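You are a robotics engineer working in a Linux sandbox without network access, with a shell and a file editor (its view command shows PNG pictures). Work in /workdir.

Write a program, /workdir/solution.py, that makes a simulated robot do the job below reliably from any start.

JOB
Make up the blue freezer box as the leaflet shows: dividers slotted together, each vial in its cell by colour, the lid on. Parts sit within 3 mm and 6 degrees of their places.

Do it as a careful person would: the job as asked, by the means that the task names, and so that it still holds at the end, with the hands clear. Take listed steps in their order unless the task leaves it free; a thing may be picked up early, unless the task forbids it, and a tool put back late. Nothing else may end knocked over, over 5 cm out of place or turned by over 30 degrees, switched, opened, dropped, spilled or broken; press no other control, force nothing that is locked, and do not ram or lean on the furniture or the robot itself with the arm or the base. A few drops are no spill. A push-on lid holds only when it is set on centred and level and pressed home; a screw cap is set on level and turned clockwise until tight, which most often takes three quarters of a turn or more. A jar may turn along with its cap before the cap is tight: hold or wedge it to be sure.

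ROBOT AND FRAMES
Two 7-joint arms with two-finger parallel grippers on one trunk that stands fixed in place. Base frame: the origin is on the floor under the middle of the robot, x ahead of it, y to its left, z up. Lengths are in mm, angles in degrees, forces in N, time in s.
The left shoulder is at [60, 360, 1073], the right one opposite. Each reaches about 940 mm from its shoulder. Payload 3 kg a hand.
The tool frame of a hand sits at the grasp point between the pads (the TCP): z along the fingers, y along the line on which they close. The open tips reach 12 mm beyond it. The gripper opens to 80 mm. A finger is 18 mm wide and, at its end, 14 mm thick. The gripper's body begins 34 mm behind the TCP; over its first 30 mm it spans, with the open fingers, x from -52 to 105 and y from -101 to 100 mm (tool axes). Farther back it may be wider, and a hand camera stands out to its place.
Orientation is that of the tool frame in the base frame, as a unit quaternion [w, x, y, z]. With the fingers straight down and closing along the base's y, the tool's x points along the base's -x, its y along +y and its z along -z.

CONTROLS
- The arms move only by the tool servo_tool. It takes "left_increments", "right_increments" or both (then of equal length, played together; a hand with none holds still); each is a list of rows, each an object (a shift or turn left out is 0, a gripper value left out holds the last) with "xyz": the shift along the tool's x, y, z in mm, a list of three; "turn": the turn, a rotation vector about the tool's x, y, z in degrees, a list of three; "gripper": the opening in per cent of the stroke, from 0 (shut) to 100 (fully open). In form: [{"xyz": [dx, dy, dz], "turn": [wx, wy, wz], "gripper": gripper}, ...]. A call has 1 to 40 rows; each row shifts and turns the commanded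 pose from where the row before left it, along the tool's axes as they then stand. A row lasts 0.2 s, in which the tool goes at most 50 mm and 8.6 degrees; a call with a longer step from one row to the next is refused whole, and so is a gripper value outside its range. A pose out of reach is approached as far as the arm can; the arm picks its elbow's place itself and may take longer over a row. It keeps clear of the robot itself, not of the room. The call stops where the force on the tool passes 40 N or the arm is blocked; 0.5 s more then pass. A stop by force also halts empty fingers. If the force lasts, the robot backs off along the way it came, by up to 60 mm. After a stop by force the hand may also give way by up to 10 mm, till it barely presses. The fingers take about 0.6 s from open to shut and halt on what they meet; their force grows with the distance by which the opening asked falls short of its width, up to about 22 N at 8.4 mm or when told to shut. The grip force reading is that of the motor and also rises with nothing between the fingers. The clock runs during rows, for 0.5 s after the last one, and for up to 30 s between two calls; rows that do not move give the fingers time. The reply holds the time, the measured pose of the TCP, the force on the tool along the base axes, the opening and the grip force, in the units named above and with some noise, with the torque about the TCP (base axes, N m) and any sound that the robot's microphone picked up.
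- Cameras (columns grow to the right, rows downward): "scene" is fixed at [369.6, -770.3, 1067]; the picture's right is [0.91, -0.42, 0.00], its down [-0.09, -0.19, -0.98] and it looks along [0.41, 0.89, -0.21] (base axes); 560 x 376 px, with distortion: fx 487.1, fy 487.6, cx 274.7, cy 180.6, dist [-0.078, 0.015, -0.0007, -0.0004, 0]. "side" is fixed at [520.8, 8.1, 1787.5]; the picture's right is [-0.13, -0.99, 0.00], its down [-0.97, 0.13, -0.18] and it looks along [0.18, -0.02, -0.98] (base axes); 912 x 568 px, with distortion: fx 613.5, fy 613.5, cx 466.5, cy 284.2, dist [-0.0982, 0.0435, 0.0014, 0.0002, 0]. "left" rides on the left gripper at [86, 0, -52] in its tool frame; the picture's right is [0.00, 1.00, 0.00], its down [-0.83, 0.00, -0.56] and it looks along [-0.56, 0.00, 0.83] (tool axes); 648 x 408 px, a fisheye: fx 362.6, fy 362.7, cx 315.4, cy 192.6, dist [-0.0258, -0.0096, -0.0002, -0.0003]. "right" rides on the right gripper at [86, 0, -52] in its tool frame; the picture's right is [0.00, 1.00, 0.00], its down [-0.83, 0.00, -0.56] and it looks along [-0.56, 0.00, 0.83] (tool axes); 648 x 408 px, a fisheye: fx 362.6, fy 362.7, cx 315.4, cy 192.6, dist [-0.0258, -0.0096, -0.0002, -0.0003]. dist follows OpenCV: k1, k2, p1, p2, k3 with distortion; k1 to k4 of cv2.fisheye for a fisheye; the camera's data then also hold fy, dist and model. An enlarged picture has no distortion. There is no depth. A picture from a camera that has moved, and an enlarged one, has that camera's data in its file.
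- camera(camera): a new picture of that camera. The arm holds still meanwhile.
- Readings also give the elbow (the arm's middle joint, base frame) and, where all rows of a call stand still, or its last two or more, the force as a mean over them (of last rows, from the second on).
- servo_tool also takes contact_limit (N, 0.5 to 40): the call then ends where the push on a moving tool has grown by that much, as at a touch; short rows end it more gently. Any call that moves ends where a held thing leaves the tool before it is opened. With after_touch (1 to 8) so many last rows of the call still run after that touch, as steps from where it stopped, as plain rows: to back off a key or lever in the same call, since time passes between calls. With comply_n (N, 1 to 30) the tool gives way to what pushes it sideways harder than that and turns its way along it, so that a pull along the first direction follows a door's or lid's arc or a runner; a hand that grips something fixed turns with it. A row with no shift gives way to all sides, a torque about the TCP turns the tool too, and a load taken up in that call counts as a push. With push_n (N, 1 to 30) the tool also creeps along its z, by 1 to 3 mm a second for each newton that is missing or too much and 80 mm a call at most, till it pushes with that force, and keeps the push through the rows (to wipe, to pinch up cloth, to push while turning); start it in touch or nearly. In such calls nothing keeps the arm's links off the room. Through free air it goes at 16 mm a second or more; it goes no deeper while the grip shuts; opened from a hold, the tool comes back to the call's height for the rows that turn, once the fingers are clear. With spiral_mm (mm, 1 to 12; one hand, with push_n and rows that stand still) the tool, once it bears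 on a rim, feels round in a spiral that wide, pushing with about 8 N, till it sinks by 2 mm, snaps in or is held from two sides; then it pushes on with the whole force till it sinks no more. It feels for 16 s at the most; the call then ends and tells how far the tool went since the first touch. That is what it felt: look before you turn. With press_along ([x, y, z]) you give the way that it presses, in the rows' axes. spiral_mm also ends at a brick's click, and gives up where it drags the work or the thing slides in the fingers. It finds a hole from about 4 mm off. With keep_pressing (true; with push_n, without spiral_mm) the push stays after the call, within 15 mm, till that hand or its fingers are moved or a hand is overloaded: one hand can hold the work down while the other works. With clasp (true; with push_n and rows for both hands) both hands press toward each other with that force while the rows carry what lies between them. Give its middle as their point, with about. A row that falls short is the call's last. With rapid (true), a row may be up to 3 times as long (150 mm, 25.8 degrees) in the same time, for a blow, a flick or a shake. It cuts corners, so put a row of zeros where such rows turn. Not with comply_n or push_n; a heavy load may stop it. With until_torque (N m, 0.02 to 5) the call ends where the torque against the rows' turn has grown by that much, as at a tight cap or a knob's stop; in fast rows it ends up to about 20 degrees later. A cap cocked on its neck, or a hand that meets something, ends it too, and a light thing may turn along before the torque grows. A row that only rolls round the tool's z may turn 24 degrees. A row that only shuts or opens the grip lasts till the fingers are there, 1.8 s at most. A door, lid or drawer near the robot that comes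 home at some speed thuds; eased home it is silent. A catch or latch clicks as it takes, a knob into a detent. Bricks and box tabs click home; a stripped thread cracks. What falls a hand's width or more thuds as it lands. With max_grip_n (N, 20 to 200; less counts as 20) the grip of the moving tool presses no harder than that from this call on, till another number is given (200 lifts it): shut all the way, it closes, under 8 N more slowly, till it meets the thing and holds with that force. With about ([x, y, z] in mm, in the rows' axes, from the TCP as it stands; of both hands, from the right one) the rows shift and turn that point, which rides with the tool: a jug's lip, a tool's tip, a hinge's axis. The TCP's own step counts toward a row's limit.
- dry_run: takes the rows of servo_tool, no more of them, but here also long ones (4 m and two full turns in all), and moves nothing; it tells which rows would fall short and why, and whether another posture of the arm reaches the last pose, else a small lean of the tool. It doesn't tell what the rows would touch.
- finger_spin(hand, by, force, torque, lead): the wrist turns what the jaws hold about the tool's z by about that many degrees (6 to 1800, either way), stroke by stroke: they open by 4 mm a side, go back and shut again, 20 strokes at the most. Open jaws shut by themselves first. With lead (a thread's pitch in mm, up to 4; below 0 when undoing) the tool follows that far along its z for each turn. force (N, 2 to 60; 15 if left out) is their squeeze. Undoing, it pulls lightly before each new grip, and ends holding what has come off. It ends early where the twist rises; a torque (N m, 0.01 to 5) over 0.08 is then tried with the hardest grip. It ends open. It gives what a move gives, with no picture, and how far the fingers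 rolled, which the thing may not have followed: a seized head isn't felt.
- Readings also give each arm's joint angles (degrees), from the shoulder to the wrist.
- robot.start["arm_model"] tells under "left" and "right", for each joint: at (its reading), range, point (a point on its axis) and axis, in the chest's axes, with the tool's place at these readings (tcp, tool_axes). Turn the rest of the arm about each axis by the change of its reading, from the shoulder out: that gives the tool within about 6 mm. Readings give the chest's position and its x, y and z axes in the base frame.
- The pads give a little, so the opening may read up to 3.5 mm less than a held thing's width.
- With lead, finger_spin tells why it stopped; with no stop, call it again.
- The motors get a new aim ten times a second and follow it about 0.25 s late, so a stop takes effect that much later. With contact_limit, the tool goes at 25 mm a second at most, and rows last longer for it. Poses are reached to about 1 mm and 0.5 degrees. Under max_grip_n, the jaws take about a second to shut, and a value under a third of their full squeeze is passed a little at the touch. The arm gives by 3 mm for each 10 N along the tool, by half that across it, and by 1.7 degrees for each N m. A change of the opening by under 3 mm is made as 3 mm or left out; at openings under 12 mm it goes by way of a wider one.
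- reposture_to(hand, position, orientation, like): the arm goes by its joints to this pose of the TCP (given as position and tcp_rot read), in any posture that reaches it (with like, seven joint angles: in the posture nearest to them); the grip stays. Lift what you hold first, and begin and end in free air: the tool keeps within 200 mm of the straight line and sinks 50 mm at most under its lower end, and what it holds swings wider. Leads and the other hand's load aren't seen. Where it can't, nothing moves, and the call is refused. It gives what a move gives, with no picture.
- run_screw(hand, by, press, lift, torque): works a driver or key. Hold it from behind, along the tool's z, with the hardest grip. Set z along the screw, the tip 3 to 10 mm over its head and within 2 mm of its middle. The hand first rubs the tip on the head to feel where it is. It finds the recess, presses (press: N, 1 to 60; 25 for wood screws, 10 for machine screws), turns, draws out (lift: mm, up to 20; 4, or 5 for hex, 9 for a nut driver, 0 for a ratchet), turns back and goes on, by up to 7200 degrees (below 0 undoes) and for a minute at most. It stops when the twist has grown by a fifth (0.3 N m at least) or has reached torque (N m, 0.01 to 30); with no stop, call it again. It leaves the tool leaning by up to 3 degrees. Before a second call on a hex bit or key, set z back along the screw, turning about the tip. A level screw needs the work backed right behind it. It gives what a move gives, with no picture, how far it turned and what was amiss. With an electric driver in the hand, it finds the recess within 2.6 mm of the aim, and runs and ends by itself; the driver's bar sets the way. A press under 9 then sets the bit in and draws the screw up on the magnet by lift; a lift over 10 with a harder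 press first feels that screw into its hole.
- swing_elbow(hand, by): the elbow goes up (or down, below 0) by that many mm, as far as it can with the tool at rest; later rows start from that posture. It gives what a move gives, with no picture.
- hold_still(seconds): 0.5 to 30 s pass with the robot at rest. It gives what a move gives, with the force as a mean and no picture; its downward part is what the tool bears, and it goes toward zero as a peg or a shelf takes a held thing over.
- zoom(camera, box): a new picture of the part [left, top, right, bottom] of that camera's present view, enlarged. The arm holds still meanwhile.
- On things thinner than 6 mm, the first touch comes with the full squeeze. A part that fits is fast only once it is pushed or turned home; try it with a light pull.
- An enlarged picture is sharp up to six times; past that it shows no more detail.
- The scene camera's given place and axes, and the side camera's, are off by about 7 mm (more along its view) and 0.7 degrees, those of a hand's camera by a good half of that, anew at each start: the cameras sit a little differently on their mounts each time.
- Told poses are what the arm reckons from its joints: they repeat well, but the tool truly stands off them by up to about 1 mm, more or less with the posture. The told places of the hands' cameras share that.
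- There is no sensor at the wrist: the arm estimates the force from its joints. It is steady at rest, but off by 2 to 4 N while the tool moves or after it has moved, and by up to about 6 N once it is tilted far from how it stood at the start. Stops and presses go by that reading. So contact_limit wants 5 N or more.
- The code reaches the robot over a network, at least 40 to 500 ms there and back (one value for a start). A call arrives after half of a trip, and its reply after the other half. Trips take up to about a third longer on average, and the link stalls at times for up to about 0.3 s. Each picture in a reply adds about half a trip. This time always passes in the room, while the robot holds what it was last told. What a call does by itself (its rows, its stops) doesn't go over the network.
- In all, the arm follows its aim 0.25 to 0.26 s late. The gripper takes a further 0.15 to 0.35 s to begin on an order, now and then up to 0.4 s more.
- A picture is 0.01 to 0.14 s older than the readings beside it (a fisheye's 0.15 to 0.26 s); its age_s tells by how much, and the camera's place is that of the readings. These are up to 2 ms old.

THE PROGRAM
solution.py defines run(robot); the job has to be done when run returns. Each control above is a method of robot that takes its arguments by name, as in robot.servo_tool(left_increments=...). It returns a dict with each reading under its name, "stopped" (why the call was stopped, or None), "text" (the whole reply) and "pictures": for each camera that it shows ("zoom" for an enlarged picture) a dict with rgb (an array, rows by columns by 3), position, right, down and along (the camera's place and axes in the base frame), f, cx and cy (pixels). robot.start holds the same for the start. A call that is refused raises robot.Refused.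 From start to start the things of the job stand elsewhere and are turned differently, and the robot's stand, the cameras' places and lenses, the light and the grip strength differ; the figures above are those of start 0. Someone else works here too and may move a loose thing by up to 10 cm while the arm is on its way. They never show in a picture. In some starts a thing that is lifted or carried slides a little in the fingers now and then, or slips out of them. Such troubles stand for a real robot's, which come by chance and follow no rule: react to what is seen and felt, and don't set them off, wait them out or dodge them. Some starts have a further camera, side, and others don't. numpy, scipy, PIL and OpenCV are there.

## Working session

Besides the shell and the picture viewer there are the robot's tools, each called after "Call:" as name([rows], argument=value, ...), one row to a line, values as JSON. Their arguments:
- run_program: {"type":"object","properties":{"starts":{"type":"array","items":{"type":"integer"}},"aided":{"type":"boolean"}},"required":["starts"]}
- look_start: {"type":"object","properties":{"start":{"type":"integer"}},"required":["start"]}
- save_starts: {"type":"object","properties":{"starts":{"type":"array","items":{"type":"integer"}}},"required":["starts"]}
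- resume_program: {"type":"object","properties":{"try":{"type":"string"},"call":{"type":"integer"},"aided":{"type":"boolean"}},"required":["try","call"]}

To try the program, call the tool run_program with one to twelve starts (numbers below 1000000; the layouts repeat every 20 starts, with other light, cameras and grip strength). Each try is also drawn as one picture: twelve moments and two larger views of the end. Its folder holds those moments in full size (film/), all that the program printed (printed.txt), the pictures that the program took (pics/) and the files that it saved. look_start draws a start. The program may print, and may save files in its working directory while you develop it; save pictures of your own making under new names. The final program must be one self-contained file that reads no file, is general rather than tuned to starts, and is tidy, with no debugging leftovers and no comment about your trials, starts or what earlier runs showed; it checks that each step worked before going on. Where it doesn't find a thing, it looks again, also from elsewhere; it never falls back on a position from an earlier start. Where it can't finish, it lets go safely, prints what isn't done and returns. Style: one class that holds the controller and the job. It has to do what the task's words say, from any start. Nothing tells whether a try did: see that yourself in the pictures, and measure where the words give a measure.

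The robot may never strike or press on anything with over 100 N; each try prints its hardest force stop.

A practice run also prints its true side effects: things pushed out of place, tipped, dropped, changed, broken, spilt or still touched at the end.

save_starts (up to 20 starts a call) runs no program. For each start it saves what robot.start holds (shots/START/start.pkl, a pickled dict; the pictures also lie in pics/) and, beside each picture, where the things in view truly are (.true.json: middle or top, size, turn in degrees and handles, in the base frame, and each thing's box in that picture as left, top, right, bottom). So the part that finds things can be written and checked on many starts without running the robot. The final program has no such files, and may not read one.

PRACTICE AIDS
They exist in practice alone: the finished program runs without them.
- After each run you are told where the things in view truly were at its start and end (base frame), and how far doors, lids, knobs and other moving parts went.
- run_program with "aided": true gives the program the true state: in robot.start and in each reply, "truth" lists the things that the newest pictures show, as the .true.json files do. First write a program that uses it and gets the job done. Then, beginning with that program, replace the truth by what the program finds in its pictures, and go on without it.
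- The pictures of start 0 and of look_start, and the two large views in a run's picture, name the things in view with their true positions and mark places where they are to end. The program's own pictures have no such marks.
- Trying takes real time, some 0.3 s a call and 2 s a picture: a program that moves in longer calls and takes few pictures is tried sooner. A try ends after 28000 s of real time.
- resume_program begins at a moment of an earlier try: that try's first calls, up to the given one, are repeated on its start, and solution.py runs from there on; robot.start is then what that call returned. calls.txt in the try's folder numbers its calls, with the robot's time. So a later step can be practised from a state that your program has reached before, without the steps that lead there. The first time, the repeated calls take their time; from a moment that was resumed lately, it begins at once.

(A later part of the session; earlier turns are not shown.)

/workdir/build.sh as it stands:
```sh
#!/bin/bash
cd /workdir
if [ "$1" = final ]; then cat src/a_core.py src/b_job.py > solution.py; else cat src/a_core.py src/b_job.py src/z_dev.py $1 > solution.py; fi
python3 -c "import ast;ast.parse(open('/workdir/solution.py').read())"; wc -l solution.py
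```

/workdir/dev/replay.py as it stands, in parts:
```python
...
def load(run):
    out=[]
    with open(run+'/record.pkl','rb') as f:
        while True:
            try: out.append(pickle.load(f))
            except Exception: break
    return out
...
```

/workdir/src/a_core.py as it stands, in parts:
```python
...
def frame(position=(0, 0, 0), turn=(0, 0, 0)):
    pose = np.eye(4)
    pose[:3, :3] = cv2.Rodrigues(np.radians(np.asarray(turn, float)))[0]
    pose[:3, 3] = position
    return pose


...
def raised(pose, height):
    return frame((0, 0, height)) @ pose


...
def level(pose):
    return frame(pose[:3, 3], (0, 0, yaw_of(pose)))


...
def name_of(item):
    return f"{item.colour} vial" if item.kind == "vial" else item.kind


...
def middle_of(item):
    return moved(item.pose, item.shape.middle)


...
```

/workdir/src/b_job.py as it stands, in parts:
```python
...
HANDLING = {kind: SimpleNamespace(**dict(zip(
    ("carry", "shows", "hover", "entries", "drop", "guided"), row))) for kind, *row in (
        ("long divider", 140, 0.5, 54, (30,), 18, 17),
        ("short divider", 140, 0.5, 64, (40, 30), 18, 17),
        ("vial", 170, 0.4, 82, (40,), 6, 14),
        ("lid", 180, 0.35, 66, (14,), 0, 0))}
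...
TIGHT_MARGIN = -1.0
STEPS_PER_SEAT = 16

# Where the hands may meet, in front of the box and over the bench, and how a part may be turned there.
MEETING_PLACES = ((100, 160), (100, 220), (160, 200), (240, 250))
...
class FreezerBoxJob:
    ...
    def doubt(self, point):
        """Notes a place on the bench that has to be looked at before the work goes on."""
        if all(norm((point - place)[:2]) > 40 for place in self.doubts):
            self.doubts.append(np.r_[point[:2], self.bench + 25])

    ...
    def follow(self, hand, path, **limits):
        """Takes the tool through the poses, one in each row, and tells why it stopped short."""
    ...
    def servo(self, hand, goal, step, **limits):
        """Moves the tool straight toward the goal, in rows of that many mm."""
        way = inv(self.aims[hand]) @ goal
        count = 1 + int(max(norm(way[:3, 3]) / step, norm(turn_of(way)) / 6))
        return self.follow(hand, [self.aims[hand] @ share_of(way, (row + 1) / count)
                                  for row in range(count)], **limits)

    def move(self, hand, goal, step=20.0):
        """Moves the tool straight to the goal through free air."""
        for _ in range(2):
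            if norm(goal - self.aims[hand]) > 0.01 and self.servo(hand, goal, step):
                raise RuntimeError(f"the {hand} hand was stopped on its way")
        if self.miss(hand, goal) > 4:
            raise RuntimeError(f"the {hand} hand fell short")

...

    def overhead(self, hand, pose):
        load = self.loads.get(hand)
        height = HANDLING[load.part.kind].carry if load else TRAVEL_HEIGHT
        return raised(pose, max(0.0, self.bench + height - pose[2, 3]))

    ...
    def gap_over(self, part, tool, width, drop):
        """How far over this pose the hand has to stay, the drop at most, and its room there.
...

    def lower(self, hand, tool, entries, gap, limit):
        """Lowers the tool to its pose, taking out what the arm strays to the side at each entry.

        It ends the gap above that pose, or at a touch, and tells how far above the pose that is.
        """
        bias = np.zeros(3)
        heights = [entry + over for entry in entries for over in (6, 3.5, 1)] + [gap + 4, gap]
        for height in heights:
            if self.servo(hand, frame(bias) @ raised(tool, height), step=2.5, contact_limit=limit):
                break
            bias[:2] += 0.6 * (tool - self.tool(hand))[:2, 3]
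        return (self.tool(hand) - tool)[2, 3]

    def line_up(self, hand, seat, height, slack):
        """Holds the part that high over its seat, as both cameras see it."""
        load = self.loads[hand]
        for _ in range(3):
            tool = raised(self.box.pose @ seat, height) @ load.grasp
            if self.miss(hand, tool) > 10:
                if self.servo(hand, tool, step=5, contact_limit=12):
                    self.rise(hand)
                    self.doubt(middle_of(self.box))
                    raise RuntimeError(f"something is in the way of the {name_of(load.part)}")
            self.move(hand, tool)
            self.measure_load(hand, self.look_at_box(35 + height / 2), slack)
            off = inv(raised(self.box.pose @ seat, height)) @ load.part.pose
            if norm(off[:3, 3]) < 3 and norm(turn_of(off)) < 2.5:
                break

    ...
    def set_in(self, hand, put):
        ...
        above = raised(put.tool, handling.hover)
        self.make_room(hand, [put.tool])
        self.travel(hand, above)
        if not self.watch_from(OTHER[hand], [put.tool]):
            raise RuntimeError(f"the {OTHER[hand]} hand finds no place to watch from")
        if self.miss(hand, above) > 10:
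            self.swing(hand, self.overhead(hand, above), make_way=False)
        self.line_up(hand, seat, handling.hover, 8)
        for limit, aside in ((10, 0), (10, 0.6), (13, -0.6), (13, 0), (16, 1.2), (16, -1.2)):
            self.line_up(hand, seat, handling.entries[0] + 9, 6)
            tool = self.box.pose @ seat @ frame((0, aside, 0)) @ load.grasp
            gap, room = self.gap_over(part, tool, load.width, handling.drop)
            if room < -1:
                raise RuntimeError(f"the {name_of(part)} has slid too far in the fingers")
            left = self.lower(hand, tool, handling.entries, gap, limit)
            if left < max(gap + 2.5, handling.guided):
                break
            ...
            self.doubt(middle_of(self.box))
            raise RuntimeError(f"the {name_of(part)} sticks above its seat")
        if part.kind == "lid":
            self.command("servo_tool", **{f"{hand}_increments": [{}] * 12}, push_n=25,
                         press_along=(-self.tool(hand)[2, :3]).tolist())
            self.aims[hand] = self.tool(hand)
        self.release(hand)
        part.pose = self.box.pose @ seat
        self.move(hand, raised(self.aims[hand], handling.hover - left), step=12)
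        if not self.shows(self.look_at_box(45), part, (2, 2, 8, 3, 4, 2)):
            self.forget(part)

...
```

```bash
cd /workdir; ls runs/020_start3 runs/020_start3/pics | head -40; cat dev/probe.py; cat runs/020_start3/printed.txt | tail -40; cat src/z_dev.py; cat dev/inject.py
```

```text
runs/020_start3:
after_l.png
after_r0.png
after_r1.png
calls.txt
film
film.png
pics
printed.txt
solution.py
stall_l.png
stall_r0.png
stall_r1.png

runs/020_start3/pics:
341_right.json
341_right.png
342_zoom.json
342_zoom.png
343_zoom.json
343_zoom.png
344_left.json
344_left.png
345_zoom.json
345_zoom.png
357_right.json
357_right.png
358_zoom.json
358_zoom.png
359_zoom.json
359_zoom.png
360_left.json
360_left.png
361_zoom.json
361_zoom.png


def run(robot):
    import cv2
    r = robot.start
    def tool(r):
        w, x, y, z = r["left_tcp_rot"]
        return frame(r["left_position"], Rotation.from_quat([x, y, z, w]).as_rotvec(degrees=True))
    def shots(tag):
        robot.hold_still(seconds=0.5)
        p = robot.camera(camera="right")["pictures"]["right"]; v = make_view(p)
        for k, x in enumerate((818 - 31, 818 + 31)):
            c = project(v, np.array([x, -83.0, 792])); h = 40
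            z = robot.zoom(camera="right", box=[int(c[0] - h), int(c[1] - h), int(c[0] + h), int(c[1] + h)])["pictures"]["zoom"]
            cv2.imwrite(f"{tag}_r{k}.png", z["rgb"][..., ::-1])
        p = robot.camera(camera="left")["pictures"]["left"]; v = make_view(p)
        c = project(v, np.array([818 - 31, -83.0, 792])); h = 50
        z = robot.zoom(camera="left", box=[int(c[0] - h), int(c[1] - h), int(c[0] + h), int(c[1] + h)])["pictures"]["zoom"]
        cv2.imwrite(f"{tag}_l.png", z["rgb"][..., ::-1])
    shots("stall")
    aim = start = tool(r)
    def go(offsets, tag):
        nonlocal aim
        rows = []
        for o in offsets:
            c = frame((818, -83, 790))
            goal = c @ frame(o[:3], (0, 0, o[3])) @ inv(c) @ start
            s = inv(aim) @ goal; aim = goal
            rows.append({"xyz": s[:3, 3].tolist(), "turn": turn_of(s).tolist()})
        r = robot.servo_tool(left_increments=rows)
        print(tag, r["left_position"], r["left_wrist_force"], r["left_torque"], r["stopped"])
    d = -2.0
    go([(0, 0, d, 0)] * 2, "press")
    for tag, o in (("x-", (-1.2, 0, d, 0)), ("x+", (1.2, 0, d, 0)), ("0", (0, 0, d, 0)), ("y+", (0, 1.2, d, 0)), ("y-", (0, -1.2, d, 0)), ("0", (0, 0, d, 0)), ("t+", (0, 0, d, 1.5)), ("t-", (0, 0, d, -1.5)), ("0", (0, 0, d, 0))):
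        go([o] * 2, tag)
    shots("after")
press [794.6, -84.3, 830.7] [-0.9, 0.4, 4.6] [-0.17, 0.01, 0.05] None
x- [794.3, -84.0, 830.6] [-0.2, -1.5, 4.9] [-0.15, -0.04, 0.03] None
x+ [794.7, -84.4, 830.6] [-4.8, 1.9, 5.5] [-0.19, -0.03, -0.07] None
0 [794.6, -84.4, 830.6] [-2.3, 1.4, 5.2] [-0.19, -0.05, -0.07] None
y+ [794.6, -84.1, 830.6] [-0.9, 0.0, 4.4] [-0.3, -0.06, -0.14] None
y- [794.7, -84.6, 830.6] [-3.8, 0.6, 5.2] [-0.01, -0.07, 0.06] None
0 [794.6, -84.5, 830.6] [-2.1, -0.4, 4.9] [-0.06, -0.09, 0.06] None
t+ [794.6, -84.2, 828.4] [0.4, -1.7, 0.0] [0.06, -0.09, 0.28] None
t- [794.5, -83.1, 828.4] [-1.6, -1.7, 0.0] [-0.08, -0.06, 0.23] None
0 [795.2, -83.6, 828.5] [-1.0, 0.5, 0.5] [-0.17, -0.09, -0.04] None


# ================================================================ development harness
import pickle as _pickle, time as _time, traceback as _tb, sys as _sys
np.set_printoptions(precision=2, suppress=True, linewidth=200)
_fit = fit
_LOG = SimpleNamespace(dump=None, truth=[], calls=0, hook=None, t0=_time.time())


def fit(views, item, things, spread):
    before = item.pose
    q = _fit(views, item, things, spread)
    d = inv(before) @ item.pose
    caller = _sys._getframe(1)
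    while caller.f_code.co_name in ("shows", "best_fit", "<listcomp>", "<genexpr>"):
        caller = caller.f_back
    print(f"   [{_LOG.calls}] fit {caller.f_code.co_name} {item.colour or ''} {item.kind} n={len(views)} q={q:.2f}",
          "at", item.pose[:3, 3], f"yaw {yaw_of(item.pose):.1f} lean {lean_of(item.pose):.1f}",
          "d", moved(d, item.shape.middle) - item.shape.middle, turn_of(d))
    if _LOG.hook:
        _LOG.hook(views, item, things, q, caller.f_code.co_name)
    return q


class _Recorder:
    def __init__(self, robot):
        self._robot, self.start, self.Refused = robot, robot.start, robot.Refused
        self._file = None if type(robot).__name__ == "Replay" else open("record.pkl", "wb")
        self._save("start", {}, robot.start)

    def _save(self, name, arguments, reply):
        if self._file:
            slim = dict(reply)
            slim["pictures"] = {k: {**p, "rgb": cv2.imencode(".png", p["rgb"], [16, 1])[1] if name == "start" else None}
                                for k, p in reply.get("pictures", {}).items()}
            _pickle.dump((name, arguments, slim), self._file)
            self._file.flush()

    def __getattr__(self, name):
        def call(**arguments):
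            try:
                reply = getattr(self._robot, name)(**arguments)
            except self.Refused as error:
                print(f"   [{_LOG.calls}] REFUSED {name}: {error}")
                self._save("refused", arguments, {"text": str(error)})
                raise
            _LOG.calls += 1
            if name in ("camera", "zoom") and reply.get("truth"):
                _LOG.truth = (_LOG.truth + [reply["truth"]])[-4:]
            self._save(name, arguments, reply)
            if name not in ("camera", "zoom", "hold_still"):
                hand = arguments.get("hand") or ("left" if "left_increments" in arguments else "right")
                extra = {k: v for k, v in arguments.items() if k in ("contact_limit", "push_n", "max_grip_n")}
                sound = [reply["heard"]] if reply.get("heard") else []
                print(f"   [{_LOG.calls}] t={reply.get('time')} {name[:5]} {hand}", reply[hand + "_position"], "w", reply[hand + "_grip_width"],
                      "F", reply[hand + "_wrist_force"], extra or "", reply["stopped"] or "", *sound)
            return reply
        return call


def run(robot):
    import contextlib
    job = FreezerBoxJob(_Recorder(robot))
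    _LOG.job = job
    stock = job.take_stock

    def take_stock(views, place):
        if len(job.of_kind("lid", "vial")) and (_LOG.dump or type(robot).__name__ != "Replay"):
            slim = [SimpleNamespace(**{**vars(v), "tones": None, "rgb": cv2.imencode(".png", v.rgb)[1]}) for v in views]
            truth = list({(t["name"], tuple(t["centre"])): t for ts in _LOG.truth for t in ts}.values())
            _pickle.dump(dict(views=slim, truth=truth, bench=job.bench, where=place, things=[(t.kind, t.pose, t.colour) for t in job.things]),
                         open(f"{_LOG.dump or '.'}/stock{_LOG.calls}.pkl", "wb"))
        stock(views, place)
        seen = {(t["name"], tuple(t["centre"])): t for ts in _LOG.truth for t in ts}
        for (name, centre), t in seen.items():
            kind = next((k for k in PARTS if k in name and "board" not in name), None)
            if kind:
                height = {"vial": 31, "lid": 33}.get(kind, 20)
                off = min([norm(moved(p.pose, (0, 0, height)) - centre) for p in job.of_kind(kind)] + [999])
                if off > 3.5 and norm(np.array(centre)[:2] - place[:2]) < 200:
                    print(f"   [{_LOG.calls}] UNKNOWN {name} at {centre} tilt {t.get('tilt')} off {off:.0f}")

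    job.take_stock = take_stock
    live = type(robot).__name__ != "Replay"
    with (open("log.txt", "w", buffering=1) if live else contextlib.nullcontext(_sys.stdout)) as out:
        with contextlib.redirect_stdout(out):
            try:
                _main(job)
            except Exception:
                _tb.print_exc(file=_sys.stdout)
            if live:
                _pickle.dump(dict(things=[(t.kind, t.pose, t.colour) for t in job.things], bench=job.bench), open("end.pkl", "wb"))
            print("real", round(_time.time() - _LOG.t0), "cpu", round(_time.process_time()), "sim", job.readings.get("time"))
    if live:
        lines = [l.strip() for l in open("log.txt") if not l.startswith("   [") and not l.startswith(" ")]
        print("\n".join(lines)[-400:])


def _main(job):
    job.run()


_INJECT = {"kinds": ("long divider", "short divider", "vial", "lid"), "chance": {"long divider": 0.4, "short divider": 0.3, "vial": 0.2, "lid": 0.0}}


def _main(job):
    inner = job.robot
    seed = int(job.robot.start["pictures"]["scene"]["rgb"].sum()) % 100000
    rng = np.random.default_rng(seed)
    state = SimpleNamespace(load=None, left=None, done=set())

    class Slipping:
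        start, Refused = inner.start, inner.Refused

        def __getattr__(self, name):
            def call(**arguments):
                if name == "servo_tool" and len(job.loads) == 1 and "contact_limit" not in arguments and "push_n" not in arguments:
                    (hand, load), = job.loads.items()
                    rows = arguments.get(hand + "_increments")
                    if state.load is not load:
                        state.load, state.left = load, None
                        key = id(job.open_seats()[0])
                        if key not in state.done and rng.random() < _INJECT["chance"][load.part.kind]:
                            state.left = int(rng.integers(4, 28))
                        state.done.add(key)
                    if rows and "xyz" in rows[0] and state.left is not None:
                        if state.left < len(rows):
                            k, state.left = state.left, None
                            rows = [dict(r) for r in rows[:k + 3]]
                            rows[k]["gripper"] = min(100, (load.width + 6) / 0.8)
                            inner.servo_tool(**{hand + "_increments": rows})
                            reply = dict(inner.servo_tool(**{hand + "_increments": [{"gripper": 0}, {}]}))
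                            reply["stopped"] = "injected slip"
                            print("INJECT", load.part.kind)
                            return reply
                        state.left -= len(rows)
                return getattr(inner, name)(**arguments)
            return call

    job.robot = Slipping()
    job.run()
```

```bash
cd /workdir; python3 -c "
import cv2, numpy as np
r='runs/020_start3/'
ims=[[cv2.resize(cv2.imread(r+f'{t}_{k}.png'),(420,420)) for k in ('r0','r1','l')] for t in ('stall','after')]
cv2.imwrite('/tmp/m.png', np.vstack([np.hstack(a) for a in ims]))"
```

```text
(no output)
```

View /tmp/m.png

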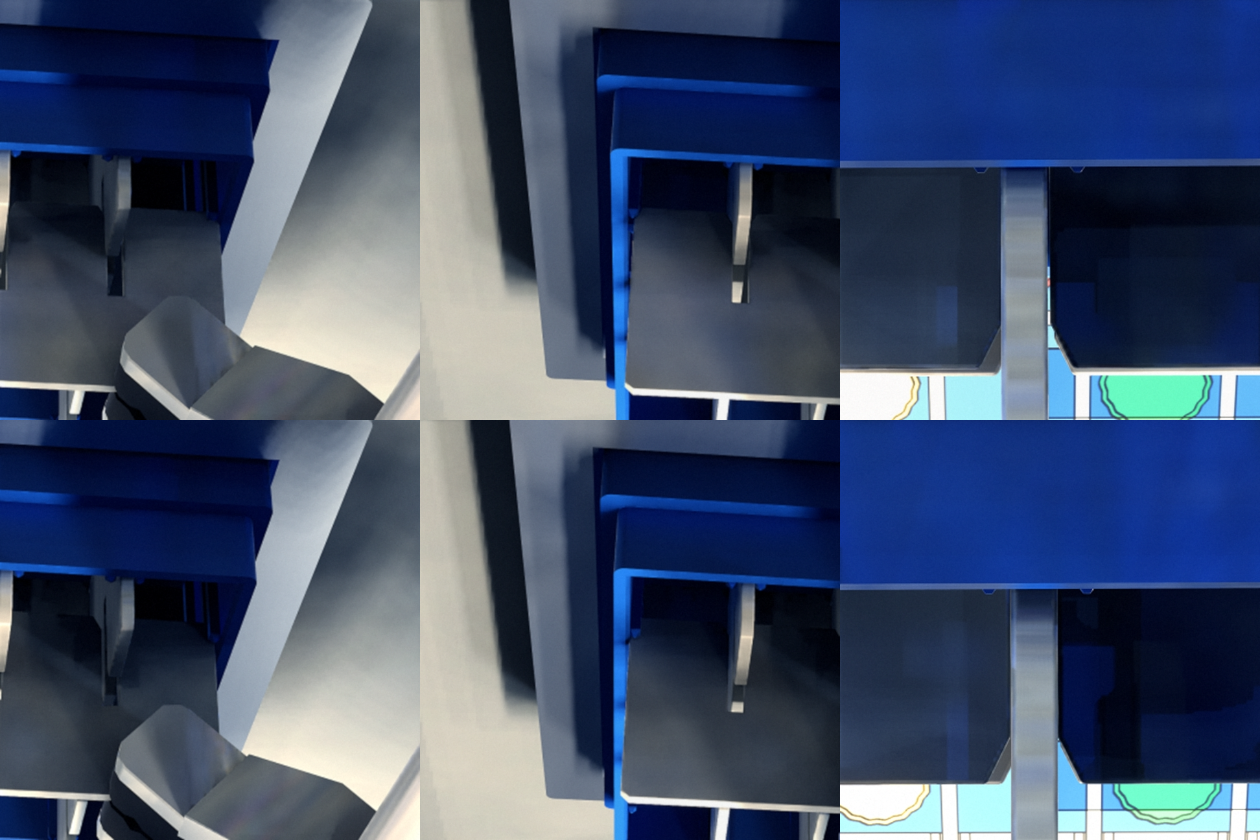

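```bash
cd /workdir; grep -h "contact_limit" runs/019_*/log.txt runs/018_*/log.txt | grep -v "} *$" | sed -E 's/.*\[([0-9.]+), (-?[0-9.]+), ([0-9.]+)\] w ([0-9.]+).*limit.: ([0-9]+)\}(.*)/\3 \4 \5/' | awk '{w=($2<5)?"div":($2<14)?"lid":($2<20)?"vial":"other"; printf "%s z%d\n", w, int($1/5)*5}' | sort | uniq -c; grep -n "contact_limit" runs/019_start3/log.txt | grep -v "} *$" | head -12 | cut -c1-220
```

```text
     13 div z825
     23 div z830
      3 div z835
      1 div z970
      1 other z750
      3 other z760
      1 other z775
      1 other z805
      2 other z855
      1 vial z755
312:   [298] t=448.8 servo left [794.3, -83.9, 830.8] w 1.7 F [0.0, -0.9, 2.4] {'contact_limit': 10} stopped in row 6 (left hand): the force on the tool changed by as much as was asked; the commanded pose now lies on the
325:   [311] t=461.8 servo left [794.6, -83.3, 831.0] w 1.7 F [-3.2, -0.9, 3.1] {'contact_limit': 10} stopped in row 4 (left hand): the force on the tool changed by as much as was asked; the commanded pose now lies on th
338:   [324] t=475.1 servo left [795.4, -84.3, 832.6] w 1.7 F [-2.2, 0.1, 2.8] {'contact_limit': 13} stopped in row 6 (left hand): the force on the tool changed by as much as was asked; the commanded pose now lies on the
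351:   [337] t=488.6 servo left [795.3, -85.9, 832.3] w 1.7 F [-3.2, -0.5, 1.8] {'contact_limit': 13} stopped in row 6 (left hand): the force on the tool changed by as much as was asked; the commanded pose now lies on th
365:   [351] t=503.3 servo left [795.7, -83.3, 829.9] w 1.7 F [-3.0, 1.1, 2.2] {'contact_limit': 16} stopped in row 5 (left hand): the force on the tool changed by as much as was asked; the commanded pose now lies on the
378:   [364] t=516.9 servo left [794.9, -85.1, 832.2] w 1.7 F [-2.1, 0.3, 3.7] {'contact_limit': 16} stopped in row 6 (left hand): the force on the tool changed by as much as was asked; the commanded pose now lies on the
```

```bash
cd /workdir; python3 - <<'EOF'
p='src/b_job.py'; s=open(p).read()
old=s[s.index("    def lower(self, hand, tool, entries, gap, limit):"):s.index("    def line_up(")]
new='''    def jiggle(self, hand):
        """Bears lightly on a part that sticks, twists and shifts it, and tells whether it sinks."""
        start, centre = self.tool(hand), level(self.loads[hand].part.pose)
        for x, y, twist in JIGGLES:
            goal = centre @ frame((x, y, -2.5), (0, 0, twist)) @ inv(centre) @ start
            if self.follow(hand, [goal, goal]):
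                break
            if (start - self.tool(hand))[2, 3] > 1.6:
                return True
        return False

    def lower(self, hand, tool, gap, limit):
        """Lowers the tool to its pose, taking out what the arm strays to the side at each entry.

        It ends the gap above that pose, or at a touch, and tells whether the part is well in.
        """
        handling, bias = HANDLING[self.loads[hand].part.kind], np.zeros(3)
        heights = [entry + over for entry in handling.entries for over in (6, 3.5, 1)]

        def is_in():
            return (self.tool(hand) - tool)[2, 3] < max(gap + 2.5, handling.guided)

        for height in heights + [gap + 4, gap]:
            goal = frame(bias) @ raised(tool, height)
            if self.servo(hand, goal, step=2.5, contact_limit=limit):
                if (is_in() or not self.jiggle(hand)
                        or self.servo(hand, goal, step=2.5, contact_limit=limit)):
                    break
            bias[:2] += 0.6 * (tool - self.tool(hand))[:2, 3]
        return is_in()

'''
s=s.replace(old,new)
old=s[s.index("        for limit, aside in ((10, 0), (10, 0.6)"):s.index("        else:\n            self.doubt(middle_of(self.box))\n            raise RuntimeError(f\"the {name_of(part)} sticks")]
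new='''        for limit, aside in ((10, 0), (13, 0.7), (13, -0.7), (16, 0)):
            self.line_up(hand, seat, handling.entries[0] + 9, 6)
            tool = self.box.pose @ seat @ frame((0, aside, 0)) @ load.grasp
            gap, room = self.gap_over(part, tool, load.width, handling.drop)
            if room < -1:
                raise RuntimeError(f"the {name_of(part)} has slid too far in the fingers")
            if self.lower(hand, tool, gap, limit):
                break
            self.lift(hand, tool[2, 3] + handling.entries[0] + 9, step=6)
'''
s=s.replace(old,new)
s=s.replace("""        self.move(hand, raised(self.aims[hand], handling.hover - left), step=12)
""","""        self.lift(hand, tool[2, 3] + handling.hover, step=12)
""")
s=s.replace('''    def overhead(self, hand, pose):''','''    def lift(self, hand, height, step):
        """Takes the tool straight up to that height."""
        self.move(hand, raised(self.aims[hand], height - self.aims[hand][2, 3]), step)

    def overhead(self, hand, pose):''')
s=s.replace('''STEPS_PER_SEAT = 16
''','''STEPS_PER_SEAT = 16
JIGGLES = ((0, 0, 1.5), (0, 0, -1.5), (0, 2, 0), (0, -2, 0), (2, 0, 0), (-2, 0, 0))
''')
open(p,'w').write(s)
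EOF
./build.sh; grep -n "left\b" src/b_job.py | grep -v '"left"' | head
```

```text
1993 solution.py
494:        """Finds a divider that has left its holder, however it stands, leans or lies."""
1033:        left = [name_of(seat) for seat in self.open_seats()]
1034:        print(f"Not in place: {', '.join(left)}." if left else "The freezer box is made up.")
```

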